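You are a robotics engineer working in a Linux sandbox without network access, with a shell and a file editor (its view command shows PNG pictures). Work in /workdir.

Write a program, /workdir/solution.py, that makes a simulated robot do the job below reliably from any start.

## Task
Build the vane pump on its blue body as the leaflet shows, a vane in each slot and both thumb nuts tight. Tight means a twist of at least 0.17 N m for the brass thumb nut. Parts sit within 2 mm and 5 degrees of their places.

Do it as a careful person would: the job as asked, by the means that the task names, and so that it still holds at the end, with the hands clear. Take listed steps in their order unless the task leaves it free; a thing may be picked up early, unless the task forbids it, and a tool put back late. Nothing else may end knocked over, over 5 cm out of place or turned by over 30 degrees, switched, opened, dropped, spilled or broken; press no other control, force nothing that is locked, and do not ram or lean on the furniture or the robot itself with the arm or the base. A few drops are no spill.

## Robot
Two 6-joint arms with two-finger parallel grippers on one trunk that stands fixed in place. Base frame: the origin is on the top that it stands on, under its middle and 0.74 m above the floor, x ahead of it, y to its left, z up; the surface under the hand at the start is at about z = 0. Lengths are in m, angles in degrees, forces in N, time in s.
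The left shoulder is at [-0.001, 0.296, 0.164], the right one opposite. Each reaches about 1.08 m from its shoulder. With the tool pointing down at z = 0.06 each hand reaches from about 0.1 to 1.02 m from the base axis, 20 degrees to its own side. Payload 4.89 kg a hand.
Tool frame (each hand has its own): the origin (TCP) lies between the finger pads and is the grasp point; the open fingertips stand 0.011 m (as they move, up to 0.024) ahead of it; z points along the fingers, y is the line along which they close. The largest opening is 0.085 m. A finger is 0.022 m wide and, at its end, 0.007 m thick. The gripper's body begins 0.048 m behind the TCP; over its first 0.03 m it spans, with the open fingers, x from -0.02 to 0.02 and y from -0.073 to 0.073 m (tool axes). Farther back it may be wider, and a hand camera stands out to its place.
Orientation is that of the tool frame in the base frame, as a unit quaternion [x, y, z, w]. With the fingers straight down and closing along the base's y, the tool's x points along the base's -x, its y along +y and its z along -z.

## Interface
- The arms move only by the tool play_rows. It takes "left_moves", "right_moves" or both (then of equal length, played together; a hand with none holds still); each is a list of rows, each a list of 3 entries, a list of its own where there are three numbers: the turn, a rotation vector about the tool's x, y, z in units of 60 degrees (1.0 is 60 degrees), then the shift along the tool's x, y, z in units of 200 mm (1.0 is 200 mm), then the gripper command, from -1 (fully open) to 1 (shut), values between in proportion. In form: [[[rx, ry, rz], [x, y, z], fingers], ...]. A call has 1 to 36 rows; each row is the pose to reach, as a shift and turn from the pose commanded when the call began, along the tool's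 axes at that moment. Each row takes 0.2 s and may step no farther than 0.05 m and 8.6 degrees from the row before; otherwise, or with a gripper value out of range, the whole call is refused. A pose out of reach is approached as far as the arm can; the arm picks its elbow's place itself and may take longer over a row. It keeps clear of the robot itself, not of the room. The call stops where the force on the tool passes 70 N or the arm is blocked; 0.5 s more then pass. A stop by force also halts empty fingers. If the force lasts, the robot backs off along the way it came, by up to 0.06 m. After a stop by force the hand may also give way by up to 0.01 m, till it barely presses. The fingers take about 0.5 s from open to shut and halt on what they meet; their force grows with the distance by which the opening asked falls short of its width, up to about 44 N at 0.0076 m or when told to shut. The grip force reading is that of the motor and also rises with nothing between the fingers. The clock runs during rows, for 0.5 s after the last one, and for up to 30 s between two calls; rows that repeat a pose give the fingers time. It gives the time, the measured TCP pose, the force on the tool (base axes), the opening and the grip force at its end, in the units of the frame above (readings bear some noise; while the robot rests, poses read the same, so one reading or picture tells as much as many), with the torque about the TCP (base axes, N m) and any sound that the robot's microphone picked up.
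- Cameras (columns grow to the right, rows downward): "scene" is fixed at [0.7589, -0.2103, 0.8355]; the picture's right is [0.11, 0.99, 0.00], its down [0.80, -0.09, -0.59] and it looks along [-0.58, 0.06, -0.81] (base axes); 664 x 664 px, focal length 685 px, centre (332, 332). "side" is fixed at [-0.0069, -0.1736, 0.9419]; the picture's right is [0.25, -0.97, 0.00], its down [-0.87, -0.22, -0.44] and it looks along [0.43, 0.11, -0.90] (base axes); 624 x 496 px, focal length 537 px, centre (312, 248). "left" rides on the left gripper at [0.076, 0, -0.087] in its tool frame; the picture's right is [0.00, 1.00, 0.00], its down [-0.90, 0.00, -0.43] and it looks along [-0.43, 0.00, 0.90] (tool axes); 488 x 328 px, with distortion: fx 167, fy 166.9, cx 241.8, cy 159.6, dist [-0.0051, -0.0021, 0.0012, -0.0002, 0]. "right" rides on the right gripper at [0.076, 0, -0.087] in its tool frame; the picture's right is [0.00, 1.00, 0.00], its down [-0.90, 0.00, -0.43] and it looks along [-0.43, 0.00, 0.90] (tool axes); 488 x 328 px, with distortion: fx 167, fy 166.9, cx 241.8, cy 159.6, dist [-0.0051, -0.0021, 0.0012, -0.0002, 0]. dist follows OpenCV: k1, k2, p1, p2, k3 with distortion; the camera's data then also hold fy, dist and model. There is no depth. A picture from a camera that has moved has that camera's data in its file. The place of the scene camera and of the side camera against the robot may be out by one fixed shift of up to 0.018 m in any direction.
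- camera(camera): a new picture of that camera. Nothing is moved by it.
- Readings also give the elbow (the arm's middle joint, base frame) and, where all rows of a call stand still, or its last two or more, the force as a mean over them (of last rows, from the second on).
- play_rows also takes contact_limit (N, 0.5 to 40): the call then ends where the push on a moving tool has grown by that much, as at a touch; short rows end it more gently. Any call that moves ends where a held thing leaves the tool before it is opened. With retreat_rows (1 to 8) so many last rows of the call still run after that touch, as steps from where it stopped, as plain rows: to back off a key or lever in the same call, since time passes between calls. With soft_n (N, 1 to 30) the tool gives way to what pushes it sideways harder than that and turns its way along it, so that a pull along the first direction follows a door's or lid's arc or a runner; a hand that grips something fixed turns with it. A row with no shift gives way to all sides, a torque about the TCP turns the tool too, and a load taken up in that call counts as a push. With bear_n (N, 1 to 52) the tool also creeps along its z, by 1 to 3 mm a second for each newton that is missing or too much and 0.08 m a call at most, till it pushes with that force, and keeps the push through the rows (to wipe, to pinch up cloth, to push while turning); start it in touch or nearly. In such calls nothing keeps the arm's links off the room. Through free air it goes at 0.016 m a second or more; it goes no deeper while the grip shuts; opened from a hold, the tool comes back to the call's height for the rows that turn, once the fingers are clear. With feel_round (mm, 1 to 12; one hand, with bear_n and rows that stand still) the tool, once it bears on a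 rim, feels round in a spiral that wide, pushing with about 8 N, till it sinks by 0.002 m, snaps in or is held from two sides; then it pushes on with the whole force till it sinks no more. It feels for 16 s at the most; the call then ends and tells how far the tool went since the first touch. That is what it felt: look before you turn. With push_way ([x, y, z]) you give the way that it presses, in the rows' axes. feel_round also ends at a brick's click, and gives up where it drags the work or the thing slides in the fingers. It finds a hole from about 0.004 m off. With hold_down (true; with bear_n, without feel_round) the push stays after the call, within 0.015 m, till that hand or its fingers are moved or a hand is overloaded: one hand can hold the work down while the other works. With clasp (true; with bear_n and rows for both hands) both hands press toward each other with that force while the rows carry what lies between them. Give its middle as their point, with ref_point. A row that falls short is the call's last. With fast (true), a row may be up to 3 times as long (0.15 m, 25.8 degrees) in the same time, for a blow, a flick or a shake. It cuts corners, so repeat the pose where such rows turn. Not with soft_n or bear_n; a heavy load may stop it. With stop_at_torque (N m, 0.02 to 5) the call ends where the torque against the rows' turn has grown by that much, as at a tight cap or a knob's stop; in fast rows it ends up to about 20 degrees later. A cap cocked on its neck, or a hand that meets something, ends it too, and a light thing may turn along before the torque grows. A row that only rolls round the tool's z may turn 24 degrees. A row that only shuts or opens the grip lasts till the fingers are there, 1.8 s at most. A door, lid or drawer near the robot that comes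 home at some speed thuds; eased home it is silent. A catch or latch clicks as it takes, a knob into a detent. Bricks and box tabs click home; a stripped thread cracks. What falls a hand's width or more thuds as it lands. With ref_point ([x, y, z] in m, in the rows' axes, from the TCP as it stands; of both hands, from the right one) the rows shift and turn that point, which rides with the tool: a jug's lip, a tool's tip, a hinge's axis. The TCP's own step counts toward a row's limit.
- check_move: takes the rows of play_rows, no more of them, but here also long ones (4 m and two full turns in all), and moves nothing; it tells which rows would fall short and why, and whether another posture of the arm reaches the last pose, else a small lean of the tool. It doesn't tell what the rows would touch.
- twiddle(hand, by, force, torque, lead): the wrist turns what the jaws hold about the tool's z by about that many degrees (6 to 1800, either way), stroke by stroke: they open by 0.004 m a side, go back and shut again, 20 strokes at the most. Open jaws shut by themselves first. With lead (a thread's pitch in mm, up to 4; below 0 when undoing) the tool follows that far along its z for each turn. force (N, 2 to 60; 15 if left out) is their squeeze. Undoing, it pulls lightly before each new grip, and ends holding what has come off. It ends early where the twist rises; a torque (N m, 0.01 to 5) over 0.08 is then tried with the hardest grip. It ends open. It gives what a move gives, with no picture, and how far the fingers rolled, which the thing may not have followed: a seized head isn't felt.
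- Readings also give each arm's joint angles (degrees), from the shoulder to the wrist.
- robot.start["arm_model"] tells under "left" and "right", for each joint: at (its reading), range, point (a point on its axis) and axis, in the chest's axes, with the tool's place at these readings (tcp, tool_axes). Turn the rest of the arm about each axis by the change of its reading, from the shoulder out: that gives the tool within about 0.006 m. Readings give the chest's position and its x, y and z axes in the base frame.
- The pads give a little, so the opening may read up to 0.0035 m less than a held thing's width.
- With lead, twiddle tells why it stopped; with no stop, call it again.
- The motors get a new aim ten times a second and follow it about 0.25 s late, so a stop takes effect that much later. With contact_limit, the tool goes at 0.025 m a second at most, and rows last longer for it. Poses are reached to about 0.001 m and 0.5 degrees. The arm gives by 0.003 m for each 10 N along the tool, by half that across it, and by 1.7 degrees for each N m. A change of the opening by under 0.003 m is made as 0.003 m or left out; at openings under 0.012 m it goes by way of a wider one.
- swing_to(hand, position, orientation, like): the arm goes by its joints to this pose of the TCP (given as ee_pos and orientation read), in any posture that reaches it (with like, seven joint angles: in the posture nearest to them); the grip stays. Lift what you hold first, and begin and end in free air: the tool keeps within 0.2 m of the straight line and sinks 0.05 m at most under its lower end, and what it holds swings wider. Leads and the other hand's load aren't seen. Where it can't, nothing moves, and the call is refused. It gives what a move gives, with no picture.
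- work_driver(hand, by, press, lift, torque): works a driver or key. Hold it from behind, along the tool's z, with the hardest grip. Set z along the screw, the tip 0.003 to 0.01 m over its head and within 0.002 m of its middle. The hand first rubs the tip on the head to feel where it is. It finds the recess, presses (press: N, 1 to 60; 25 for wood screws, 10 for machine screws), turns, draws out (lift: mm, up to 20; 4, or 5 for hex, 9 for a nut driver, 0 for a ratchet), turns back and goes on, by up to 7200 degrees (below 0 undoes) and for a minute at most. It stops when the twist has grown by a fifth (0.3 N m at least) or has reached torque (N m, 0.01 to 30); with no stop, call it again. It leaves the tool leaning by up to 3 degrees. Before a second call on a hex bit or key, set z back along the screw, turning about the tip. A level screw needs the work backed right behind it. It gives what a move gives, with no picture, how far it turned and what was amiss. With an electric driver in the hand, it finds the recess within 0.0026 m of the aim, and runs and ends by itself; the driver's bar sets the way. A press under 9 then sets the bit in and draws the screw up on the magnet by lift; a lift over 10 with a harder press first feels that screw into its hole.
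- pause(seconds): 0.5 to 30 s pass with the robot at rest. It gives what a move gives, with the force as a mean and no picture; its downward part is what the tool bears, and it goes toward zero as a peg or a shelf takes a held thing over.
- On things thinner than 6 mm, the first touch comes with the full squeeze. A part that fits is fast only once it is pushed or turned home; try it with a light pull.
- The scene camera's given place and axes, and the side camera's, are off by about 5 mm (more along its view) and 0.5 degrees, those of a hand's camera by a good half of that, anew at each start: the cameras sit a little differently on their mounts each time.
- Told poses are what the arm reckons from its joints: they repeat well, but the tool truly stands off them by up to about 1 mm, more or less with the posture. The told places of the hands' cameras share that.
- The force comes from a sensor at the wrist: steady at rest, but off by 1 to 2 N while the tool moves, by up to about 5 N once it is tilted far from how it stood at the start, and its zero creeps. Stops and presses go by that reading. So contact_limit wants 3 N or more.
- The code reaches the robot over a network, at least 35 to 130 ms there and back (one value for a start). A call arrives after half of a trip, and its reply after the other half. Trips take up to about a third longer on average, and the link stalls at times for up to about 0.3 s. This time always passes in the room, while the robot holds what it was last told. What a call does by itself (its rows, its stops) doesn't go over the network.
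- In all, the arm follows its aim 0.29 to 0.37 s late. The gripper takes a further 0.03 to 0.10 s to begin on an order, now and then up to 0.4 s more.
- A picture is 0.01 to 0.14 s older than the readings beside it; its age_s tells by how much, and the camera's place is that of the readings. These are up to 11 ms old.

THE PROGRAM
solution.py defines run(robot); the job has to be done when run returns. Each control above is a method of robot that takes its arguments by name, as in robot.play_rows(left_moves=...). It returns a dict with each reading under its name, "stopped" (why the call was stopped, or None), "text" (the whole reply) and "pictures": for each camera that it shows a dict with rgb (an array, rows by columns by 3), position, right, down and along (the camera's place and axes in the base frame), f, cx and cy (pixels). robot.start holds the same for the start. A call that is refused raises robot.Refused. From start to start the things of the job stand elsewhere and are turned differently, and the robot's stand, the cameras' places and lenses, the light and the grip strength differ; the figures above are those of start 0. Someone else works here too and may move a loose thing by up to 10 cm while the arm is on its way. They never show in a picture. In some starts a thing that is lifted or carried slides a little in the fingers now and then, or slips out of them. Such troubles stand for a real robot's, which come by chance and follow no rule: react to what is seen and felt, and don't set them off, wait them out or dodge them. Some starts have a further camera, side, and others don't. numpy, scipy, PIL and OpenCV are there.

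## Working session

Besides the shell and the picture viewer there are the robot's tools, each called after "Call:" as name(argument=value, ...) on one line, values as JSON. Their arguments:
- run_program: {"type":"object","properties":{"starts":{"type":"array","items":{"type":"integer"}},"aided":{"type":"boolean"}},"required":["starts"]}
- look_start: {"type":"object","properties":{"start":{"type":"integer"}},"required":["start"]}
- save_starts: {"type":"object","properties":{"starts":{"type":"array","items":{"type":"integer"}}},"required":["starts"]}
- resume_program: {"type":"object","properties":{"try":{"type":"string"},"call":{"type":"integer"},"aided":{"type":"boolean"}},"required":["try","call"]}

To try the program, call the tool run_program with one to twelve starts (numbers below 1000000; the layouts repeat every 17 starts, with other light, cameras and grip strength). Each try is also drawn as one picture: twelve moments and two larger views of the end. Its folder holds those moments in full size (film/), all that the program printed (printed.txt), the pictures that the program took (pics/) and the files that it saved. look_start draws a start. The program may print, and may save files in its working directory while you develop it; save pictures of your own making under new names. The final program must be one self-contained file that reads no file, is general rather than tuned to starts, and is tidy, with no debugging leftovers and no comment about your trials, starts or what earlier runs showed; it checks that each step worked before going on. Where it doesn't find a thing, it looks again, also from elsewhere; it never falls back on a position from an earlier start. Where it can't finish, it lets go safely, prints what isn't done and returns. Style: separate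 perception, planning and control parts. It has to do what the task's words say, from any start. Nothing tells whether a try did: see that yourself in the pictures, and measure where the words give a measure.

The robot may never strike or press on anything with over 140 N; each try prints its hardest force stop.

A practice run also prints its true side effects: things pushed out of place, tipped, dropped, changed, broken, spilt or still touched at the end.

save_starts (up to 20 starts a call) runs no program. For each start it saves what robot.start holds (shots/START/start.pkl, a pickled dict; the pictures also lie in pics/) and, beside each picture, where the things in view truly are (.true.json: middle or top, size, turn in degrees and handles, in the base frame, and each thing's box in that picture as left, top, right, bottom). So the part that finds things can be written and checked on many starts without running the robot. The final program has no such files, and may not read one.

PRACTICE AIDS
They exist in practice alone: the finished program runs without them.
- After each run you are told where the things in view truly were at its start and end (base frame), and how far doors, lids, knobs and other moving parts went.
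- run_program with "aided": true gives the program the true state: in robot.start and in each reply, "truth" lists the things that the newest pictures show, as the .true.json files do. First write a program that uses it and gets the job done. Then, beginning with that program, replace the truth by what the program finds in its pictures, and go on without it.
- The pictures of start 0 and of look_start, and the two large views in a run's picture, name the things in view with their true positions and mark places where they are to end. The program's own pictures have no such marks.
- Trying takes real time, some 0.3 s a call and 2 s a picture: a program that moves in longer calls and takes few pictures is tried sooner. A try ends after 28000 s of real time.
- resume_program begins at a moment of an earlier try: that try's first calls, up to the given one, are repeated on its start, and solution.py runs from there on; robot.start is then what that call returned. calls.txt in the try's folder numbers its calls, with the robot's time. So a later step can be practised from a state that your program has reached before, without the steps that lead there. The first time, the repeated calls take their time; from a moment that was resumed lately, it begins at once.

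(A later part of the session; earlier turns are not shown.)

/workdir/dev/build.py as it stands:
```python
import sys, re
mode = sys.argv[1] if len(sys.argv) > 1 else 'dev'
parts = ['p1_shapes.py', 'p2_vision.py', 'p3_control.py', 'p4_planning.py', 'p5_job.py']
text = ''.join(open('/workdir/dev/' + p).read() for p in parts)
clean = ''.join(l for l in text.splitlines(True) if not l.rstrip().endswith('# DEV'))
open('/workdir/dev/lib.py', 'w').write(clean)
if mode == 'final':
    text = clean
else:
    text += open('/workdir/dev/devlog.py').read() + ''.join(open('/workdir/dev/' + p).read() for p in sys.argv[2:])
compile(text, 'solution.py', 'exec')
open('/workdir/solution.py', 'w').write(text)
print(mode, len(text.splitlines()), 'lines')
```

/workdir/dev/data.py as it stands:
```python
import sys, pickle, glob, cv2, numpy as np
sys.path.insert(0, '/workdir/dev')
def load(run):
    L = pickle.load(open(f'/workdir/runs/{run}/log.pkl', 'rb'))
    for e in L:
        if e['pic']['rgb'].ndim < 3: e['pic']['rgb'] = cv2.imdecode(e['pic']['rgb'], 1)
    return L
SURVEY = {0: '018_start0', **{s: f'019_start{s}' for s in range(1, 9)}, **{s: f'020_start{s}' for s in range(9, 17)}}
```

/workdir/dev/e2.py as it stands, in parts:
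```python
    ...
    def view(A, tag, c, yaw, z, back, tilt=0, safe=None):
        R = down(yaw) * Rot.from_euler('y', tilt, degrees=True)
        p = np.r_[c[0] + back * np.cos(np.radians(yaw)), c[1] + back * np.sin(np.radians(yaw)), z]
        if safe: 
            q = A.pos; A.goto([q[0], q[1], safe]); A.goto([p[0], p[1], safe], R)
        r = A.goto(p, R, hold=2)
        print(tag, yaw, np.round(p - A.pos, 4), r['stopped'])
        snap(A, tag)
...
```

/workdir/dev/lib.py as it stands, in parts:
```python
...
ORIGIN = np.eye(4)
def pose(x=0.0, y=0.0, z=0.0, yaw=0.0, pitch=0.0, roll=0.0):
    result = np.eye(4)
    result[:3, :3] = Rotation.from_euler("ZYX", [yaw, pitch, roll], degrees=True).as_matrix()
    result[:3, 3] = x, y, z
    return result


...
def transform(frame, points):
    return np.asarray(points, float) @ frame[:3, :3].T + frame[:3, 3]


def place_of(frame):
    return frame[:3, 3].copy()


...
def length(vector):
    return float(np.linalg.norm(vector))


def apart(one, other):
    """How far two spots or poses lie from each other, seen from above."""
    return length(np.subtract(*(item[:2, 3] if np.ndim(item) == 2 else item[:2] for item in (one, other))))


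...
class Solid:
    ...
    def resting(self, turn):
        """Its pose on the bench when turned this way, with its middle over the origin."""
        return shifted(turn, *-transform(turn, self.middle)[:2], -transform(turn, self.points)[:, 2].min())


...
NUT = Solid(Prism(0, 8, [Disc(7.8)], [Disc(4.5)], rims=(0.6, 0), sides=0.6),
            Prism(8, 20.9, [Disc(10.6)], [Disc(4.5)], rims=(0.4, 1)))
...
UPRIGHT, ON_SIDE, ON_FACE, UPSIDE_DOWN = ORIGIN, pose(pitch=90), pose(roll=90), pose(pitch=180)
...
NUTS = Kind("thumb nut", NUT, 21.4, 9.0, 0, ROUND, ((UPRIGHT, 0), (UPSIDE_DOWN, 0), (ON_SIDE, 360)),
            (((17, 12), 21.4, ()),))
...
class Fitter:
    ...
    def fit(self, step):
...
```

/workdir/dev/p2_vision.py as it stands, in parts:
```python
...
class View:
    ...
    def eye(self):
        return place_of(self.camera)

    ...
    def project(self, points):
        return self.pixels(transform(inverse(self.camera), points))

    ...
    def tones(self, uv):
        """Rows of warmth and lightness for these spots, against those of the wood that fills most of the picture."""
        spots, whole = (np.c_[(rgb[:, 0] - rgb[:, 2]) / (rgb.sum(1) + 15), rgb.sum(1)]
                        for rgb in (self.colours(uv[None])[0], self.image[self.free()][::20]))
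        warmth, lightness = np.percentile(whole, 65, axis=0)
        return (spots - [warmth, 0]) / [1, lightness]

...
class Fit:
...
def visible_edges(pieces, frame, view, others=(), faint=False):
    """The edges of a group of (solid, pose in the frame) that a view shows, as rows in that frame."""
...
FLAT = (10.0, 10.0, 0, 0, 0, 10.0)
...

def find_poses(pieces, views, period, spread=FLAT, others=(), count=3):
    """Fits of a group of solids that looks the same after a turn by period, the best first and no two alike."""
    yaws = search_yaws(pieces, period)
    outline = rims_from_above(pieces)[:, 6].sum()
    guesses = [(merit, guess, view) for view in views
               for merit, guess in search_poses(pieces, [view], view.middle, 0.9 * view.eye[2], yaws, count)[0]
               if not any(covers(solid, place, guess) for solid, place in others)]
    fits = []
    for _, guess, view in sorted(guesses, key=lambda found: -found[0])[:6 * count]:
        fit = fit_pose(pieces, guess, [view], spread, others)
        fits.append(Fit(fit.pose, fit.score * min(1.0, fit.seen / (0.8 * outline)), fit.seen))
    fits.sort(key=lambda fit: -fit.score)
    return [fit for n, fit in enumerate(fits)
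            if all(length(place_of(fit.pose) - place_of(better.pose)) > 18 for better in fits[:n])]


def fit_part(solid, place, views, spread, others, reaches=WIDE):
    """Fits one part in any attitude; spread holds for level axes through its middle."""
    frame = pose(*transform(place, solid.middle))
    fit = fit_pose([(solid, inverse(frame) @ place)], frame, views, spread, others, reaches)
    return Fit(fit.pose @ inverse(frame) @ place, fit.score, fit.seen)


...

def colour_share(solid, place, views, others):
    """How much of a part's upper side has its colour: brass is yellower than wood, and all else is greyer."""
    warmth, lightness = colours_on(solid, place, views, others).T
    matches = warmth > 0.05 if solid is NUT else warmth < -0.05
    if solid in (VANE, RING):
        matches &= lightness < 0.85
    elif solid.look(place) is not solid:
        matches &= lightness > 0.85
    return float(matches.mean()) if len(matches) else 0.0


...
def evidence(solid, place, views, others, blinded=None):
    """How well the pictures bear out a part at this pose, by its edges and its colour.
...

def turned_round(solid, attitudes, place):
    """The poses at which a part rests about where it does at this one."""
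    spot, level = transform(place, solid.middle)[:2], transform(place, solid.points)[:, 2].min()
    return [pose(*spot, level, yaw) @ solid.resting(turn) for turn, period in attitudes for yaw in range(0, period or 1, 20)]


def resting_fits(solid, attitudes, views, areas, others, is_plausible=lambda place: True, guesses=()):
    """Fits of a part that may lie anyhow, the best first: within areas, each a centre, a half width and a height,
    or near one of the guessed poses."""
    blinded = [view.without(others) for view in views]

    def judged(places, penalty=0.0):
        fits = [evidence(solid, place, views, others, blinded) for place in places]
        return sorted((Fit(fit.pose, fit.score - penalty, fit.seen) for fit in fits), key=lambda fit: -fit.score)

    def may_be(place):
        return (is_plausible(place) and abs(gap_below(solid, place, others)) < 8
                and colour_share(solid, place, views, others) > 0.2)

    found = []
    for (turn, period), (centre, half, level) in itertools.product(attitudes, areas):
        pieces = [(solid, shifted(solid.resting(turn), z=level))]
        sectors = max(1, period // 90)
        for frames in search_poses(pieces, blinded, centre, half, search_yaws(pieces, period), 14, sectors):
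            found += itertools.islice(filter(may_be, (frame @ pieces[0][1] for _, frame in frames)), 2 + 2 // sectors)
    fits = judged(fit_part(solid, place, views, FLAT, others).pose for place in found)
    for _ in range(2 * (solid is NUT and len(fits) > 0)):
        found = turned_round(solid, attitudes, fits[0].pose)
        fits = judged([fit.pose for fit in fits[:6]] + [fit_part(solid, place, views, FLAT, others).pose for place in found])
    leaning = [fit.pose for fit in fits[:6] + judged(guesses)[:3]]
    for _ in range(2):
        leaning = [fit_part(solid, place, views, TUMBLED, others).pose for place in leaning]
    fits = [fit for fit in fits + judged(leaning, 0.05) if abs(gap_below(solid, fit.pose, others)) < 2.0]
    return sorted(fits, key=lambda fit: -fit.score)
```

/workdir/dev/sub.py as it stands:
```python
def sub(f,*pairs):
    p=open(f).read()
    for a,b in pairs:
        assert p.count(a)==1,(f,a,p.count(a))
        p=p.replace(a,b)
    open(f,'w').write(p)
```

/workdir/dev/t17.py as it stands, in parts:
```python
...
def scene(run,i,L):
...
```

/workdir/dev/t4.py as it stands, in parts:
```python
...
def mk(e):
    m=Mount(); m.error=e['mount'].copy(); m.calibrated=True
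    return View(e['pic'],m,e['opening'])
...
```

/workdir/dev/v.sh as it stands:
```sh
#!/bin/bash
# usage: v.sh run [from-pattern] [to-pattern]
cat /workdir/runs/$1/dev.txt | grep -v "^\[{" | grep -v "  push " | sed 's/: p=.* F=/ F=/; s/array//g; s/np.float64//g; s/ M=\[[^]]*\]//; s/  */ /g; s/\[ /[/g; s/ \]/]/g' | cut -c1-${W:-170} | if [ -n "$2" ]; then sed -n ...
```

```bash
cd /workdir/dev && cat dz.py; cat t4.py | head -40; cat > t22.py <<'E'
from t17 import *
run,first,c,level=[('032_start17',164,(252,-271,24),14),('031_start10',209,(363,-204,11),0)][int(sys.argv[1])]
L=load(run); views=[mk(e) for e in L[first:first+3]]
others=scene(run,first,L)
others=[(s,p) for s,p in others if s is not NUT or apart(p,np.array(c))>10]
fits=resting_fits(NUT,NUTS.attitudes,views,[(np.array(c[:2])+[7,-4],35,level)],others)
true=max((evidence(NUT,fit_part(NUT,pose(*c[:2],level,yaw)@NUT.resting(ON_SIDE),views,FLAT,others).pose,views,others) for yaw in range(0,360,20)),key=lambda f:f.score)
rows=[]
for f in (None,fits[0],true):
    tiles=[]
    for v in views:
        u=v.project(np.array(c,float)); S=8; R=26
        M=np.array([[S,0,-(u[0]-R)*S+S/2],[0,S,-(u[1]-R)*S+S/2]])
        im=cv2.warpAffine(v.rgb,M,(2*R*S,2*R*S),flags=cv2.INTER_CUBIC)
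        if f:
            e=visible_edges([(NUT,ORIGIN)],f.pose,v,others)
            for p in v.project(transform(f.pose,e[:,:3])):
                q=M@np.r_[p,1]; cv2.circle(im,(int(q[0]),int(q[1])),2,(255,0,0),-1)
        tiles.append(im)
    rows.append(np.hstack(tiles))
cv2.imwrite(f'/workdir/pics/nut{sys.argv[1]}.png',np.vstack(rows)[...,::-1])
print(fits[0].score,true.score,[int(v.eye[2]) for v in views])
E
python t22.py 0 & python t22.py 1; wait
```

```text
from data import *
import lib
from lib import *
def mk(e):
    m=Mount(); m.error=e['mount'].copy(); m.calibrated=True
    return View(e['pic'],m,e['opening'])
def crop(e,xyz,half=30,z=3):
    v=mk(e); u=v.project(np.array([xyz],float))[0]
    im=cv2.copyMakeBorder(e['pic']['rgb'],200,200,200,200,0)
    x,y=np.clip(np.round(u),-100,550).astype(int)+200
    c=im[y-half:y+half,x-half:x+half]
    if c.shape[:2]!=(2*half,2*half): c=np.zeros((2*half,2*half,3),np.uint8)
    return cv2.resize(c,None,fx=z,fy=z,interpolation=cv2.INTER_CUBIC)
if __name__=='__main__':
    cases=[('029_start12',55,(197,-78,18)),('029_start12',49,(179,-29,3)),('029_start14',66,(350,-198,7)),('029_start2',58,(248,-22,18)),('029_start5',46,(200,-1,7)),('029_start5',58,(248,15,12)),('029_start9',34,(337,-28,11)),('029_start9',58,(213,-66,10)),('029_start9',46,(186,-227,27)),('029_start2',34,(504,110,11)),('029_start15',75,(238,-194,38)),('029_start5',28,(279,28,51))]
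    Ls={}
    rows=[]
    for r,i,p in cases:
        L=Ls.setdefault(r,load(r))
        rows.append(np.hstack([crop(L[i+k],p,33,3) for k in range(3)]))
    cv2.imwrite('/tmp/a.png',np.vstack([np.hstack(rows[i:i+2]) for i in range(0,12,2)])[...,::-1])
from data import *
from lib import *
import time
np.set_printoptions(suppress=True, linewidth=200)
N={"dowel": "pump dowel", "shaft": "hex drive shaft", "cam ring": "black cam ring", "rotor": "slotted rotor", "vane": "carbon vane", "cover": "pump cover", "thumb nut": "brass thumb nut"}
SOL={"dowel":DOWEL,"shaft":SHAFT,"cam ring":RING,"rotor":ROTOR,"vane":VANE,"cover":COVER,"thumb nut":NUT}
UP=ORIGIN;SIDE=pose(pitch=90);OVER=pose(pitch=180)
ATT={"dowel":[(UP,0),(SIDE,180)],"shaft":[(UP,60),(SIDE,360)],"cam ring":[(UP,360),(OVER,360)],"rotor":[(UP,60),(SIDE,180)],"vane":[(UP,180),(pose(roll=90),180),(SIDE,180)],"cover":[(UP,360),(OVER,360)],"thumb nut":[(UP,0),(OVER,0),(SIDE,360)]}
def mk(e):
    m=Mount(); m.error=e['mount'].copy(); m.calibrated=True
    return View(e['pic'],m,e['opening'])
def tplace(k,t):
    p=pose(*(np.array(t['centre'])*1000),t['yaw'])
    return p@pose(0,-2.75 if k in('cam ring','cover') else 0,-SOL[k].height/2)
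def events(run):
    L=load(run); lying=[]
    for i,e in enumerate(L):
        for n in e['notes']:
            if n[0]=='drop': yield L,i,n
if __name__=='__main__':
  for run in sys.argv[1:]:
    lying=[]; saved=[]
    for L,i,(_,k,first,spot,body,holder) in events(run):
        views=[mk(e) for e in L[first:i+1]]
        if not views or not L[i]['truth']: continue
        before=[t for t in L[first-1]['truth'] or [] if t['name']==N[k]]
        now=[t for t in L[i]['truth'] if t['name']==N[k]]
        moved=max(now,key=lambda t:min([length(np.array(t['centre'])-b['centre']) for b in before] or [1]))
        others=[(BODY,body),(HOLDER,holder)]+lying
        for kk,nn in N.items():
            others+=[(SOL[kk],tplace(kk,t)) for t in L[i]['truth'] if t['name']==nn and t is not moved and t['tilt']<4]
        slots={'dowel':HOLDER_DOWELS,'shaft':[HOLDER_SHAFT],'vane':HOLDER_VANES}.get(k,[])
        t0=time.time()
        areas=[(spot,170,0),(place_of(holder)[:2],85,14),(place_of(body)[:2],70,7.5),(place_of(body)[:2],55,40)]
        fits=resting_fits(SOL[k],ATT[k],views,areas,others)
        sl=[evidence(SOL[k],fit_part(SOL[k],holder@s,views,(.5,.5,0,0,0,0),others,NARROW).pose,views,others) for s in slots if all(length(place_of(holder@s)-place_of(p))>4 for _,p in others[2:])]
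        print('     slots',[round(f.score,2) for f in sl]) if sl else 0
        fits=[f for f in sl if f.score>0.3]+fits
        c=np.array(moved['centre'])*1000
        err=lambda f: length(transform(f.pose,SOL[k].middle+[0,2.75*(k in('cam ring','cover')),0])-c)
0.4692296358439765 0.5948863044580915 [227, 226, 227]
0.5428397092361409 0.5666536705275963 [225, 225, 225]
```

View /workdir/pics/nut0.png

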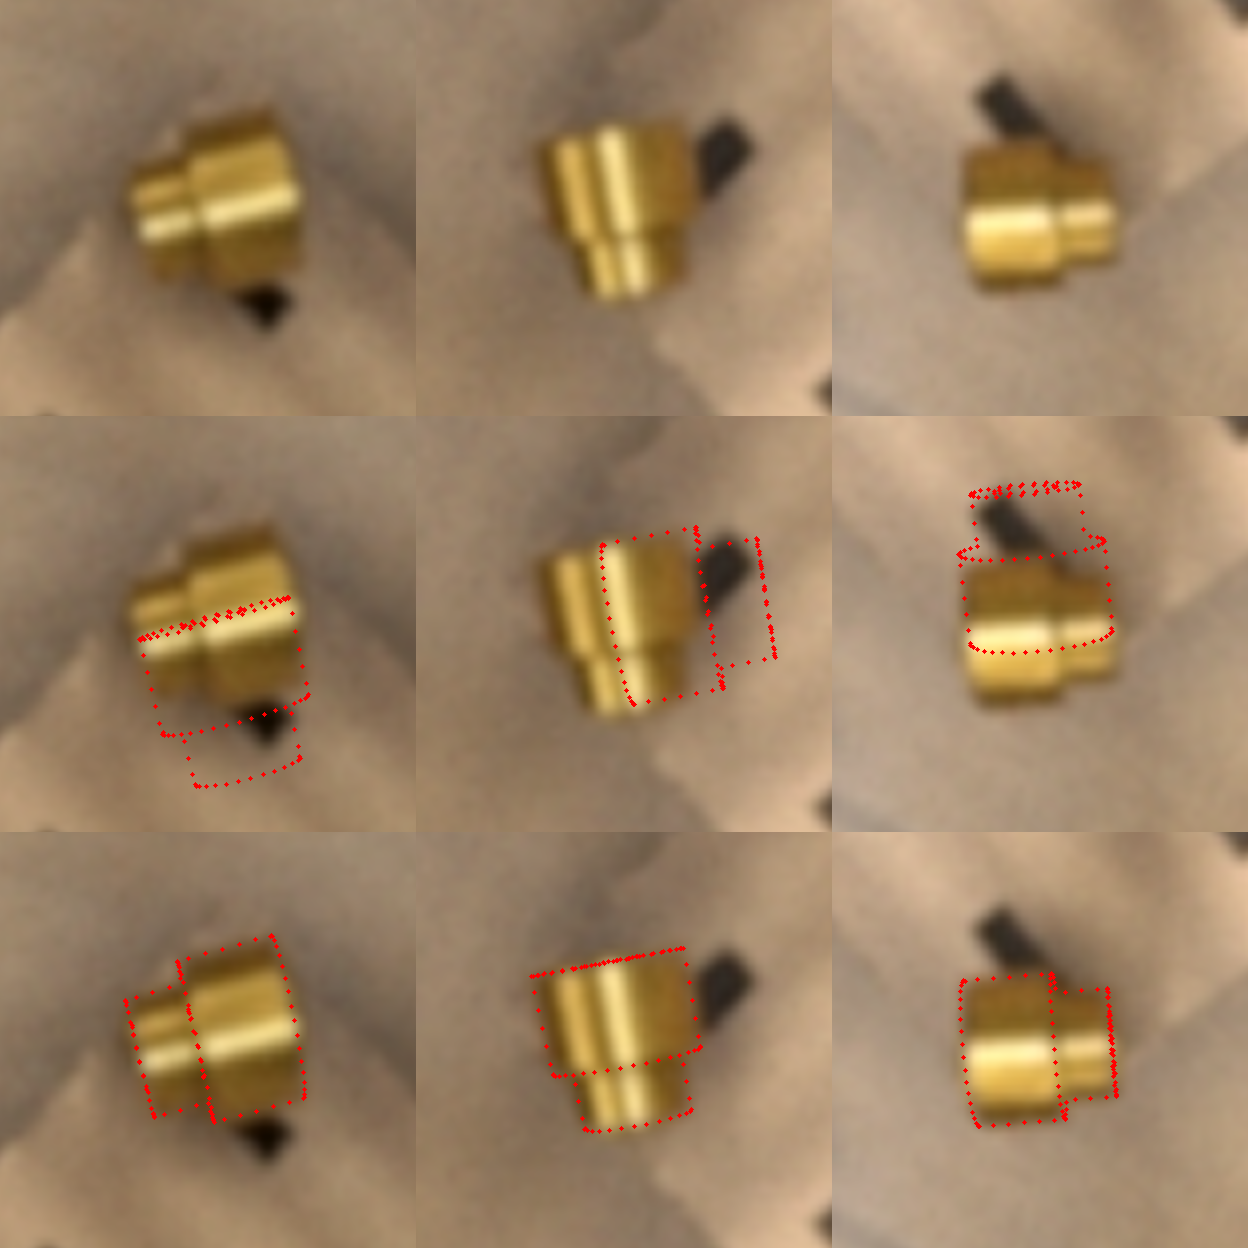

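View /workdir/pics/nut1.png

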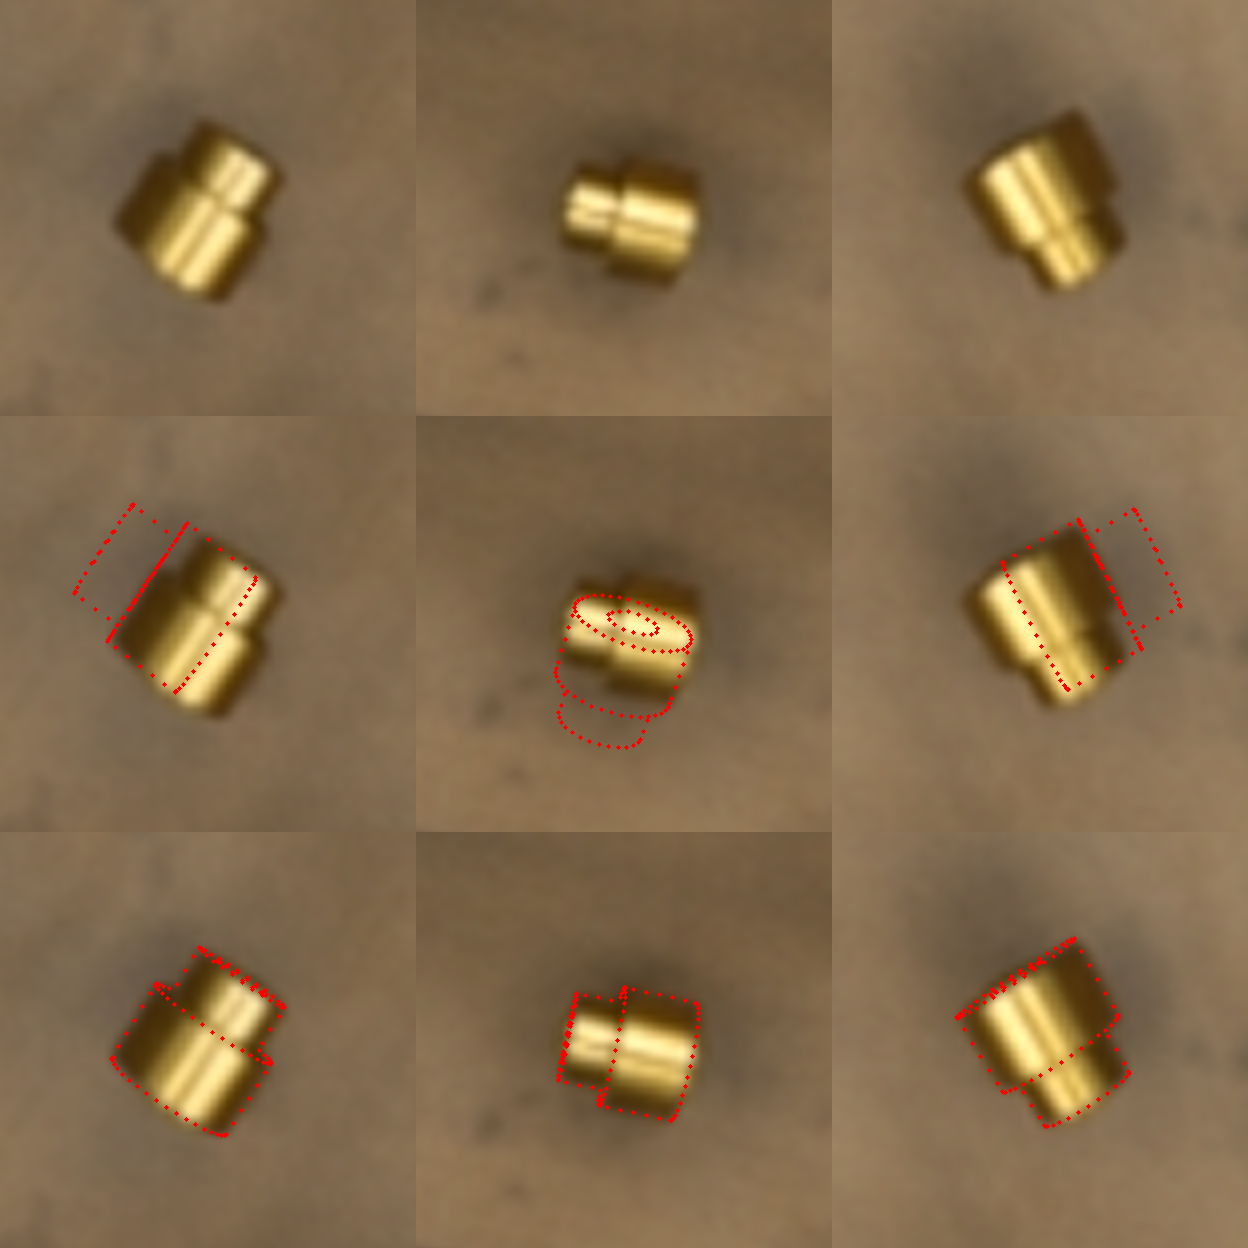

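```bash
cd /workdir/dev && python - <<'E'
from sub import sub
sub('p2_vision.py',
('''def turned_round(solid, attitudes, place):
    """The poses at which a part rests about where it does at this one."""
    spot, level = transform(place, solid.middle)[:2], transform(place, solid.points)[:, 2].min()
    return [pose(*spot, level, yaw) @ solid.resting(turn) for turn, period in attitudes for yaw in range(0, period or 1, 20)]
''','''def nut_poses(attitudes, place, views):
    """The poses at which a nut rests in the middle of the brass near this pose. Its gleam alone misleads."""
    middle, level = transform(place, NUT.middle), transform(place, NUT.points)[:, 2].min()
    patch = np.array([(x, y, 0) for x in range(-20, 21, 2) for y in range(-20, 21, 2) if np.hypot(x, y) <= 20])
    for _ in range(3):
        brass = np.mean([is_brass(*view.tones(view.project(middle + patch)).T) for view in views], 0) ** 2
        middle = middle + brass @ patch / max(brass.sum(), 1.0)
    return [pose(*middle[:2], level, yaw) @ NUT.resting(turn) for turn, period in attitudes
            for yaw in range(0, period or 1, 20)]
'''),
("""    for _ in range(2 * (solid is NUT and len(fits) > 0)):
        found = turned_round(solid, attitudes, fits[0].pose)
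        fits = judged([fit.pose for fit in fits[:6]] + [fit_part(solid, place, views, FLAT, others).pose for place in found])
""","""    if solid is NUT:
        found = [place for fit in distinct(fits, 25)[:3] for place in nut_poses(attitudes, fit.pose, views)]
        fits = judged(fit_part(solid, place, views, FLAT, others).pose for place in found)
"""),
("""    fits.sort(key=lambda fit: -fit.score)
    return [fit for n, fit in enumerate(fits)
            if all(length(place_of(fit.pose) - place_of(better.pose)) > 18 for better in fits[:n])]
""","""    return distinct(sorted(fits, key=lambda fit: -fit.score), 18)
"""),
("""def find_poses(""",'''def distinct(fits, spacing):
    """The fits that lie at least this far from all that come before them."""
    return [fit for n, fit in enumerate(fits) if all(apart(fit.pose, better.pose) > spacing for better in fits[:n])]


def find_poses('''),
('''def colour_share(solid, place, views, others):
    """How much of a part's upper side has its colour: brass is yellower than wood, and all else is greyer."""
''','''def is_brass(warmth, lightness):
    return (warmth > 0.05) | (lightness > 1.3) & (warmth > -0.02)


def colour_share(solid, place, views, others):
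    """How much of a part's upper side has its colour: brass is yellower than wood, and all else is greyer."""
'''),
("matches = warmth > 0.05 if solid is NUT","matches = is_brass(warmth, lightness) if solid is NUT"),
)
E
python build.py && (python t21.py 0 > /tmp/a.txt & python t21.py 1 > /tmp/b.txt; wait; cat /tmp/a.txt /tmp/b.txt | sed 's/np.float64//g')
```

```text
dev 2046 lines
start17 164 [(0.57, 127, 0.9), (0.56, 127, 0.9), (0.42, 230, 1.6)] 
     search [(0.52, 90, 127, 0.9, 0.91), (0.52, 90, 127, 0.9, 0.92), (0.48, 90, 127, 0.8, 0.92)] 7s
start1 143 [(0.63, 51, 0.8), (0.63, 50, 0.8), (0.62, 51, 0.8)] 
     search [(0.64, 90, 50, 0.8, 0.98), (0.63, 90, 51, 0.8, 0.98), (0.63, 90, 49, 0.8, 0.98)] 6s
start9 34 [(0.64, 126, 1.6), (0.62, 125, 1.5), (0.6, 124, 1.5)] 
     search [(0.63, 90, 126, 1.6, 0.99), (0.62, 90, 125, 1.5, 0.99), (0.61, 90, 124, 1.5, 1.0)] 6s
start1 152 [(0.6, 270, 1.2), (0.6, 268, 1.1), (0.59, 272, 1.3)] 
     search [(0.6, 90, 270, 1.2, 0.99), (0.59, 90, 269, 1.1, 0.99), (0.58, 93, 269, 1.3, 1.0)] 5s
start1 137 [(0.33, 138, 1.4), (0.32, 311, 0.6), (0.3, 290, 1.4)] 
     search [(0.74, 180, 0, 1.3, 0.92), (0.7, 180, 260, 1.0, 0.91), (0.36, 89, 125, 3.0, 0.95)] 5s
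start17 167 [(0.51, 125, 0.6), (0.46, 128, 0.6), (0.33, 312, 0.8)] 
     search [(0.54, 90, 125, 0.6, 0.99), (0.5, 90, 127, 2.5, 0.99), (0.5, 90, 127, 2.5, 0.99)] 7s
start1 146 [(0.63, 50, 0.7), (0.62, 50, 0.7), (0.55, 54, 0.7)] 
     search [(0.65, 89, 50, 1.8, 1.0), (0.64, 89, 50, 1.8, 1.0), (0.64, 90, 50, 1.9, 1.0)] 9s
start10 209 [(0.59, 92, 1.4), (0.59, 90, 1.4), (0.58, 90, 1.4)] 
     search [(0.59, 90, 92, 1.4, 0.98), (0.59, 90, 90, 1.4, 0.99), (0.59, 90, 92, 1.4, 0.99)] 8s
start10 195 [(0.34, 322, 1.8), (0.34, 223, 2.1), (0.34, 145, 1.8)] 
     search [(0.61, 180, 0, 1.3, 1.0), (0.58, 179, 204, 1.2, 1.0), (0.4, 0, 0, 1.1, 0.99)] 5s
```

```bash
cd /workdir/dev && W=230 ./v.sh 032_start29 "DROPPED shaft" | head -90
```

```text
DROPPED shaft 0.09
 382.5 r TROUBLE injected drop F=[-0.4 -0.4 -0.1] w=0.0 g=31.2 
== shaft recover
 385.4 r opened F=[-0.1 0.3 0.2] w=28.1 g=0.1 
 stock [203. -106.] [43, 44, 45]
 holder [177.05 -109.82 0.] [-87.02 0. 0.] 0.68
 check vane [167. -62.] 0.62 84
 check vane [169. -110.] 0.66 77
 check vane [172. -158.] 0.68 84
 check vane [129. -64.] 0.7 93
 check vane [131. -112.] 0.76 90
 check vane [134. -160.] 0.69 84
 slot shaft [217. -109.] 0.1 143
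 last shaft [217. -109.] 0.1 143
 fits shaft [43, 44, 45] [([223, -102, 51], 13, 0.52, 190), ([223, -102, 51], 13, 0.52, 190), ([223, -102, 51], 13, 0.51, 190), ([223, -101, 51], 12, 0.49, 185)] T [([224, -101, 53], 12)]
 fits shaft [46, 47, 48] [([223, -101, 52], 11, 0.34, 184), ([223, -101, 53], 11, 0.31, 184), ([221, -101, 51], 12, 0.14, 178), ([190, -121, 62], 180, 0.09, 178)] T [([224, -101, 53], 12)]
 stock [203. -106.] [49, 50, 51]
 holder [177.13 -109.94 0.] [-87.04 0. 0.] 0.68
 check vane [167. -62.] 0.66 84
 check vane [169. -110.] 0.66 77
 check vane [172. -158.] 0.64 84
 check vane [129. -64.] 0.66 91
 check vane [131. -112.] 0.75 90
 check vane [134. -160.] 0.69 85
 slot shaft [218. -109.] 0.1 142
 last shaft [217. -109.] 0.1 142
 fits shaft [49, 50, 51] [([223, -102, 51], 13, 0.58, 189), ([223, -102, 51], 13, 0.58, 189), ([223, -102, 51], 13, 0.58, 190), ([223, -101, 51], 12, 0.58, 187)] T [([224, -101, 53], 12)]
 fits shaft [52, 53, 54] [([223, -101, 53], 13, 0.4, 188), ([223, -101, 53], 13, 0.39, 187), ([222, -101, 53], 12, 0.19, 182), ([190, -120, 62], 180, 0.09, 173)] T [([224, -101, 53], 12)]
 stock [290. -96.] [55, 56, 57]
 holder [176.88 -110.03 0.] [-87.08 0. 0.] 0.65
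 check thumb nut [337. -140.] 0.77 200
 slot shaft [216. -108.] 0.04 180
 last shaft [216. -108.] 0.04 180
 fits shaft [55, 56, 57] [([223, -102, 51], 13, 0.49, 157), ([223, -102, 51], 13, 0.49, 157), ([223, -102, 51], 13, 0.49, 158), ([274, 57, 48], 90, 0.27, 193)] T [([224, -101, 53], 12)]
 fits shaft [58, 59, 60] [([223, -101, 53], 12, 0.33, 186), ([223, -101, 53], 12, 0.31, 185), ([223, -102, 55], 10, 0.22, 191), ([191, -121, 62], 180, 0.09, 178)] T [([224, -101, 53], 12)]
 stock [150. -246.] [61, 62]
 holder [176.8 -110.14 0.] [-87.07 0. 0.] 0.7
 check vane [171. -158.] 0.67 64
 check vane [133. -160.] 0.6 63
 slot shaft [218. -108.] 0.05 12
 last shaft [218. -109.] 0.04 11
 fits shaft [61, 62] [([212, -404, 48], 0, -0.07, 115), ([210, -399, 48], 180, -0.08, 106), ([200, -84, 62], 180, 0.21, 99), ([213, -405, 47], 2, -0.09, 116)] T [([224, -101, 53], 12)]
 stock [290. -246.] [63, 64, 65]
 slot shaft [218. -111.] 0.04 190
 last shaft [216. -108.] 0.04 189
 fits shaft [63, 64, 65] [([232, -107, 62], 0, 0.24, 192), ([220, -57, 62], 0, 0.18, 128), ([269, -404, 48], 180, -0.15, 197), ([263, -351, 48], 0, 0.14, 179)] T [([224, -101, 53], 12)]
 stock [150. 54.] [66, 67, 68]
 holder [177.42 -110.14 0.] [-87.12 0. 0.] 0.67
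 check cover [124. 114.] 0.77 1090
 slot shaft [217. -110.] 0.02 10
 last shaft [216. -108.] 0.02 12
 fits shaft [66, 67, 68] [([188, -186, 62], 0, 0.22, 123), ([187, -187, 61], 2, 0.2, 116), ([226, 66, 15], 90, 0.12, 295), ([234, 48, 55], 180, 0.08, 201)] T [([224, -101, 53], 12)]
 => [215.52 -108.63 6.53] [-81.47 -7.63 -10.42] 0.4 T d=[0.8 0.1 -0.3] yaw=-3 tilt=12
 pinches {'left': 334, 'right': 321} spots 8
 plan right grasp [1.82 -3.16 61.03] [120. -12.81 0.] w 16.5 goal [320. -65.79 0.] [-90. 0. 0.] drop 0.0 leans 1 13
 625.0 r shut F=[-0.3 -0.8 -0.1] w=17.3 g=39.1 
 632.2 r set down [-0.06 -0.29 38.46] [0.08 0.04 0.14] F=[-0.5 -1. -3.] w=17.3 g=38.4 ["stopped in row 4 (right hand): the force on the tool changed by as much as was asked; the commanded pose now lies on the row's line, as far al
 633.3 r opened F=[0.4 -0.9 -1.1] w=33.1 g=0.1 
 stock [320. -66.] [69, 70, 71]
 holder [177.03 -107.6 0.] [-85.57 0. 0.] 0.07
kit [('[279.65 -64.47 0.] [-94.92 0. 0.]', 0.32), ('[225.87 -59.67 0.] [85.2 0. 0.]', 0.28)]
 check shaft [320. -66.] 0.05 144
 check thumb nut [337. -140.] 0.41 200
 last shaft [319. -66.] 0.05 144
 fits shaft [69, 70, 71] [([468, -211, 8], 90, (0.1), 137), ([467, -211, 7], 90, (0.1), 144), ([467, -211, 7], 90, (0.1), 144), ([467, -211, 7], 90, (0.09), 146)] T [([306, -77, 81], 27)]
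== shaft 
 stock [320. -66.] [72, 73, 74]
kit [('[279.53 -64.38 0.] [-94.86 0. 0.]', 0.29), ('[225.66 -59.33 0.] [84.92 0. 0.]', 0.27)]
 check thumb nut [337. -140.] 0.38 200
 last shaft [319. -65.] 0.04 144
 fits shaft [72, 73, 74] [([468, -212, 8], 90, (0.12), 139), ([468, -211, 7], 90, (0.08), 147), ([467, -211, 7], 90, (0.07), 147), ([468, -212, 8], 91, (0.04), 139)] T [([306, -77, 81], 27)]
 stock [223. -101.] [75, 76, 77]
kit [('[282.29 -62.29 0.] [-93.71 0. 0.]', 0.34), ('[228.09 -59.64 0.] [87.65 0. 0.]', 0.3)]
 check vane [277. -14.] 0.16 98
 check vane [274. -62.] 0.35 88
 check vane [271. -110.] 0.47 86
 check vane [239. -11.] 0.2 100
 check vane [236. -59.] 0.38 84
 check vane [233. -107.] 0.25 76
 slot shaft [322. -65.] 0.04 243
 last shaft [320. -67.] 0.04 228
 fits shaft [75, 76, 77] [([261, 0, 62], 0, 0.19, 267), ([252, -18, 62], 0, 0.17, 249), ([296, -89, 62], 0, 0.17, 232), ([270, -20, 62], 180, 0.16, 241)] T [([306, -77, 81], 27)]
 stock [430. -96.] [78, 79, 80]
 holder [281.81 -63.9 0.] [-92.43 0. 0.] 0.2
kit [('[279.15 -43.3 0.] [87.94 0. 0.]', (0.21)), ('[352.95 -69.14 0.] [-93.65 0. 0.]', 0.19)]
 check thumb nut [337. -140.] 0.55 203
 last shaft [319. -65.] 0.03 244
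 fits shaft [78, 79, 80] [([505, -128, 48], 180, (-0.02), 227), ([506, -128, 48], 0, (-0.06), 249), ([476, -196, 8], 90, (-0.07), 211), ([486, -124, 48], 0, (-0.1), 226)] T [([306, -77, 81], 27)]
 stock [290. 54.] [81, 82, 83]
kit [('[273.78 -76.96 0.] [-96.63 0. 0.]', 0.26), ('[310.59 -82.29 0.] [-97.33 0. 0.]', 0.22)]
```

```bash
cd /workdir/dev && W=200 ./v.sh 032_start23 "DROPPED vane" | grep -n "" | sed -n 1,70p; W=200 ./v.sh 032_start23 | grep TROUBLE | cut -c1-130 | tail -32; W=200 ./v.sh 032_start17 | grep TROUBLE | cut -c1-130 | tail -25
```

```text
1:DROPPED vane 1 0.18
2: 939.7 r TROUBLE injected drop F=[-1. 1.5 0.1] w=0.0 g=25.0 
3:== vane 1 recover
4: 942.7 r opened F=[-0.6 0.9 0.8] w=16.8 g=0.1 
5: stock [322. -112.] [96, 97, 98]
6: holder [363.12 -174.63 0.] [-58.21 0. 0.] 0.71
7: check vane [356. -179.] 0.63 93
8: check vane [299. -158.] 0.75 83
9: check vane [324. -199.] 0.68 94
10: slot vane [330. -137.] 0.43 76
11: plan right grasp [0. 0. 40.41] [0. -0. 0.] w 4.9 goal [290.88 -14.99 40.] [90.05 0. 0.] drop 12 leans 0 0
12: located 99 [363.02 -174.53 0.] [-58.28 0. 0.] 0.7 317 T d=[0. -3.1 2.] yaw=0 tilt=67
13: located 100 [363.01 -174.32 0.] [-58.23 0. 0.] 0.72 248 T d=[0.1 -3.3 2.] yaw=0 tilt=67
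14: 974.8 r shut F=[-0.5 0.5 -0.2] w=4.8 g=28.5 
15: in hand 101 T d=[0.7 -3.4 1.9] yaw=-2 tilt=67
16: in hand 102 T d=[-1.1 2.7 2.3] yaw=-1 tilt=67
17: before entry True [0.38 -0.57 51.91] [0.11 0.07 -0.24]
18: 987.8 r inserted foot [0.38 -0.57 51.91] [0.11 0.07 -0.24] F=[-0.5 0.7 0.3] w=4.8 g=27.8 ["stopped in row 2 (right hand): the force on the tool changed by as much as was asked; the commanded pose now
19: 990.6 r bearing 10 F=[-0.9 -0.6 10.7] w=4.8 g=28.2 
20: 992.5 r borne foot [-0.23 0.28 51.32] [0.11 -0.33 -0.32] F=[-0.1 1.5 2.2] w=4.8 g=28.1 
21: 998.5 r bearing 12 F=[-0.4 1.6 1.3] w=4.8 g=28.2 ['the right tool went since the first touch: [0.0004, -0.0018, -0.0357]', 'stopped in row 10 (right hand): it sank and bears again, or is held from tw
22: 1000.5 r felt round foot [-1.93 -0.15 15.71] [0.11 0.23 -0.08] F=[-0.6 1.3 0.4] w=4.8 g=28.4 
23: 1001.8 r opened F=[-1.2 1. 0.6] w=16.8 g=0.1 
24: 1015.6 r pressed, proud 12.99 F=[-0.2 1.1 2.6] w=0.0 g=25.3 
25: 1025.1 r pressed, proud 12.09 F=[0.5 0.7 4.4] w=0.0 g=24.7 
26: 1026.4 r TROUBLE the top of the vane 1 is felt +12.1 mm from its height F=[-0.4 1.9 -0.6] w=0.0 g=25.1 
27:== vane 1 recover
28: stock [291. -15.] [103, 104, 105]
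29: slot vane [333. -140.] 0.07 74
30: last vane [290. -15.] 0.41 82
31: fits vane [103, 104, 105] [([292, -46, 20], 0, 0.39, 83), ([292, -46, 21], 2, 0.32, 83), ([293, -46, 73], 90, 0.13, 134), ([345, -42, 10], 90, 0.13, 174)] T [([290, -14, 71], 67)]
32: fits vane [106, 107, 108] [([290, -14, 71], 8, 0.18, 87), ([257, -54, 15], 90, 0.26, 138), ([288, -13, 79], 0, 0.14, 136), ([272, -53, 19], 3, 0.19, 83)] T [([290, -14, 71], 67)]
33: plan right grasp [0. 0. 40.41] [0. -0. 0.] w 4.9 goal [290.88 -14.99 40.] [90.05 0. 0.] drop 12 leans 0 0
34: located 109 [363.02 -174.68 0.] [-58.2 0. 0.] 0.76 341 T d=[-1.2 -0.1 0.] yaw=0 tilt=0
35: located 110 [363.25 -174.62 0.] [-58.16 0. 0.] 0.77 304 T d=[-1.5 -0.2 0.] yaw=0 tilt=0
36: 1105.1 r shut F=[-1.5 1.9 0.8] w=4.8 g=28.2 
37: in hand 111 T d=[-1.6 0.1 -0.2] yaw=-0 tilt=1
38: in hand 112 T d=[-0.6 -0.7 -0.3] yaw=-0 tilt=0
39: before entry True [-0.19 0.4 40.5] [0.03 0.43 0.]
40: 1118.7 r inserted foot [-0.19 0.4 40.5] [0.03 0.43 0.] F=[-0.8 0.9 1.6] w=4.8 g=27.9 ["stopped in row 3 (right hand): the force on the tool changed by as much as was asked; the commanded pose now lie
41: 1121.4 r bearing 10 F=[0.2 1.1 10.2] w=4.8 g=28.9 
42: 1123.4 r borne foot [-0.69 0.54 40.4] [0.03 0.43 0.49] F=[-0.8 1.5 0.9] w=4.8 g=28.3 
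43: 1141.0 r bearing 12 F=[-0.7 -0.5 7.8] w=4.8 g=27.6 ['the right tool went since the first touch: [0.0009, -0.0016, -0.0008]']
44: 1142.9 r felt round foot [-2.23 -0.6 39.6] [0.03 0.35 0.57] F=[-1.5 1.5 1.3] w=4.8 g=28.2 
45: in hand 113 T d=[-0.3 -1.1 -0.3] yaw=-0 tilt=1
46: before entry True [-2.16 -0.54 39.46] [0.03 0.35 0.57]
47: 1145.4 r inserted foot [-2.16 -0.54 39.46] [0.03 0.35 0.57] F=[-0.8 1.4 1.8] w=4.8 g=28.6 ["stopped in row 3 (right hand): the force on the tool changed by as much as was asked; the commanded pose no
48: 1148.2 r bearing 10 F=[-1.2 -1.6 10.1] w=4.8 g=28.6 
49: 1150.2 r borne foot [-4.1 0.14 38.66] [0.12 0.27 0.97] F=[-0.9 1.2 1.2] w=4.8 g=28.5 
50: 1159.8 r bearing 12 F=[-1.1 1.9 0.6] w=4.8 g=28.2 ['the right tool went since the first touch: [-0.0017, -0.0076, -0.0119]', 'stopped in row 10 (right hand): it sank and bears again, or is held from 
51: 1161.8 r felt round foot [-12.84 1.59 26.39] [-0.84 1.9 1.29] F=[-1.5 2. 0.3] w=4.8 g=28.1 
52: 1163.2 r TROUBLE the vane doesn't go in F=[-1.2 2.1 -1.2] w=4.8 g=27.5 
53:== vane 1 recover
54: 1179.5 r set down [0.37 -0.08 0.06] [0.26 0.17 -0.06] F=[-1.1 1.3 0.6] w=4.8 g=28.2 
55: 1180.6 r opened F=[-0.9 1.4 0.2] w=16.8 g=0.0 
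56: stock [160. -35.] [114, 115, 116]
57: slot vane [336. -141.] 0.04 79
58: slot vane [357. -180.] 0.05 68
59: last vane [287. -14.] 0.03 13
60: fits vane [114, 115, 116] [([160, -36, 13], 0, 0.71, 103), ([238, 11, 18], 96, 0.39, 130), ([236, 10, 15], 90, 0.29, 149), ([241, -3, 15], 90, 0.26, 155)] T []
61: fits vane [117, 118, 119] [([160, -35, 13], 0, 0.67, 118), ([160, -35, 14], 1, 0.63, 118), ([160, -35, 14], 1, 0.63, 117), ([160, -35, 7], 90, 0.29, 136)] T []
62: => [159.53 -35.12 0.] [60.02 0. 0.] 0.67 T d=[-0.5 -0.9 0.] yaw=-0 tilt=0
63: slot vane [336. -141.] 0.04 79
64: slot vane [357. -180.] 0.05 68
65: last vane [160. -35.] 0.14 66
66: fits vane [114, 115, 116] [([238, 11, 18], 96, 0.39, 130), ([243, -2, 15], 83, 0.3, 125), ([236, 10, 15], 90, 0.29, 149), ([241, -3, 15], 90, 0.26, 155)] T []
67: fits vane [120, 121, 122] [([248, -1, 15], 90, 0.32, 64), ([257, 34, 20], 0, 0.31, 48), ([259, 40, 14], 92, 0.3, 59), ([272, -4, 53], 0, 0.29, 66)] T []
68: plan right grasp [0. 0. 40.41] [0. -0. 0.] w 4.9 goal [290.88 -14.99 40.] [90.05 0. 0.] drop 12 leans 0 0
69: located 123 [159.63 -35.11 0.] [60.51 0. 0.] 0.8 44 T d=[-0.6 -0.9 0.] yaw=-1 tilt=0
70: located 124 [159.85 -35.07 0.] [60.49 0. 0.] 0.82 91 T d=[-0.8 -0.9 0.] yaw=-0 tilt=0
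 190.5 r TROUBLE injected drop F=[-0.1 -0.1 0.3] w=0.0 g=25.2 
 536.9 r TROUBLE injected drop F=[0.5 1.1 -0.6] w=0.0 g=24.7 
 939.7 r TROUBLE injected drop F=[-1. 1.5 0.1] w=0.0 g=25.0 
 1026.4 r TROUBLE the top of the vane 1 is felt +12.1 mm from its height F=[-0.4 1.9 -0.6] w=0.0 g=25.1 
 1163.2 r TROUBLE the vane doesn't go in F=[-1.2 2.1 -1.2] w=4.8 g=27.5 
 1368.9 r TROUBLE the vane doesn't go in F=[-0.5 1.8 -0.3] w=4.8 g=28.1 
 1567.6 r TROUBLE the vane doesn't go in F=[-0.8 1.5 0.1] w=4.8 g=28.5 
 1767.2 r TROUBLE the vane doesn't go in F=[-0.1 1.9 0.4] w=4.8 g=28.4 
 1932.1 r TROUBLE the vane doesn't go in F=[-1. 1.2 0.8] w=4.8 g=28.4 
 2140.4 r TROUBLE the vane doesn't go in F=[0.3 2.1 -0.5] w=4.8 g=28.5 
 2306.4 r TROUBLE the vane doesn't go in F=[-0.1 1. 0.3] w=4.8 g=28.5 
 2470.0 r TROUBLE the vane doesn't go in F=[0.1 1.9 -0.2] w=4.8 g=28.5 
 2667.2 r TROUBLE the vane doesn't go in F=[-0.3 1.3 -0.2] w=4.8 g=29.2 
 2786.5 r TROUBLE the vane doesn't go in F=[0.4 1.4 -0.3] w=4.8 g=27.9 
 2907.3 r TROUBLE the vane doesn't go in F=[1.9 1.6 0.6] w=4.8 g=28.7 
 3070.4 r TROUBLE the vane doesn't go in F=[-0.5 0.4 -0.4] w=4.8 g=27.9 
 3277.2 r TROUBLE the vane doesn't go in F=[-0.1 1.6 1.4] w=4.8 g=27.8 
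 3440.0 r TROUBLE the vane doesn't go in F=[0.5 1.1 0.5] w=4.8 g=28.5 
 3561.7 r TROUBLE the vane doesn't go in F=[0.4 1.3 -0.4] w=4.8 g=28.0 
 3689.1 r TROUBLE the vane doesn't go in F=[0.9 1.7 0.3] w=4.8 g=28.3 
 3891.8 r TROUBLE the vane doesn't go in F=[1.4 1.5 -0.2] w=4.8 g=28.4 
 3898.5 r TROUBLE the part slipped from the fingers F=[1.5 1.2 0.6] w=0.0 g=25.2 ['heard: thud', 'stopped in row 13 (right hand): 
 4184.1 l TROUBLE the vane doesn't go in F=[-1.5 -0.5 1.2] w=4.8 g=28.6 
 4402.5 l TROUBLE the left arm fell short of its aim F=[-1.2 -0.8 1.5] w=85.2 g=0.1 ['left hand out of reach, approached as far as
 4518.9 l TROUBLE the left arm fell short of its aim F=[-1.2 -0.5 1.6] w=85.2 g=0.1 ['left hand out of reach, approached as far as
 1259.9 r TROUBLE injected drop F=[-0.5 -0.5 -0.1] w=0.0 g=26.9 
 1662.7 l TROUBLE injected drop F=[0.4 -0.7 -0.3] w=0.0 g=28.1 
 1743.8 l TROUBLE the left arm fell short of its aim F=[0.2 0.1 -0.6] w=85.3 g=0.1 ["left hand out of reach, approached as far as 
 1744.8 l TROUBLE the left arm fell short of its aim F=[0.8 0.4 -0.4] w=85.3 g=0.0 ["left hand out of reach, approached as far as 
 1745.9 l TROUBLE the left arm fell short of its aim F=[0.5 -0.2 -0.8] w=85.3 g=0.0 ['left hand out of reach, approached as far as
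 1815.5 l TROUBLE the left arm fell short of its aim F=[0.2 0. -0.1] w=85.3 g=0.1 ['left hand out of reach, approached as far as t
 1890.5 l TROUBLE the left arm fell behind on its way F=[-0.2 0. -0.1] w=85.3 g=0.1 ["left hand out of reach, approached as far as
 1969.9 l TROUBLE the left arm fell behind on its way F=[0.3 -0.4 -0.7] w=85.3 g=0.1 ["left hand out of reach, approached as far a
 2048.1 l TROUBLE the left arm fell behind on its way F=[0.4 0.2 0.] w=85.3 g=0.0 ["left hand out of reach, approached as far as t
 2115.5 l TROUBLE the left arm fell short of its aim F=[0.7 -0.1 -0.2] w=85.3 g=0.1 ['left hand out of reach, approached as far as
 2182.5 l TROUBLE the left arm fell short of its aim F=[0.7 -0.5 0.] w=85.3 g=0.0 ['left hand out of reach, approached as far as t
 2258.1 l TROUBLE the left arm fell behind on its way F=[0.3 0. -0.5] w=85.3 g=0.0 ["left hand out of reach, approached as far as 
 2326.9 l TROUBLE the left arm fell short of its aim F=[0.4 -0.3 -0.1] w=85.3 g=0.1 ['left hand out of reach, approached as far as
 2394.7 l TROUBLE the left arm fell short of its aim F=[0. 0.2 -0.1] w=85.3 g=0.1 ['left hand out of reach, approached as far as t
 2461.3 l TROUBLE the left arm fell short of its aim F=[0.3 -0.4 0.2] w=85.3 g=0.1 ['left hand out of reach, approached as far as 
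 2528.8 l TROUBLE the left arm fell short of its aim F=[0.4 -0.5 0.5] w=85.3 g=0.0 ['left hand out of reach, approached as far as 
 2595.2 l TROUBLE the left arm fell short of its aim F=[0.6 0.2 0.1] w=85.3 g=0.0 ['left hand out of reach, approached as far as t
 2663.5 l TROUBLE the left arm fell short of its aim F=[0.4 0. 0.3] w=85.3 g=0.1 ['left hand out of reach, approached as far as th
 2739.6 l TROUBLE the left arm fell behind on its way F=[0.5 -0.6 0.] w=85.3 g=0.0 ["left hand out of reach, approached as far as 
 2809.1 l TROUBLE the left arm fell short of its aim F=[0.4 -0.3 -0.2] w=85.3 g=0.1 ['left hand out of reach, approached as far as
 2882.4 l TROUBLE the left arm fell behind on its way F=[0.5 -0.3 0.3] w=85.3 g=0.0 ["left hand out of reach, approached as far as
 2950.2 l TROUBLE the left arm fell short of its aim F=[0.4 -0.4 0.6] w=85.3 g=0.0 ['left hand out of reach, approached as far as 
 3017.1 l TROUBLE the left arm fell short of its aim F=[0.4 -0.2 0.6] w=85.3 g=0.1 ['left hand out of reach, approached as far as 
 3092.3 l TROUBLE the left arm fell behind on its way F=[0.5 0.2 0.2] w=85.3 g=0.1 ["left hand out of reach, approached as far as 
 3161.5 l TROUBLE the left arm fell short of its aim F=[-0.1 0. 1.] w=85.3 g=0.0 ['left hand out of reach, approached as far as th
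```

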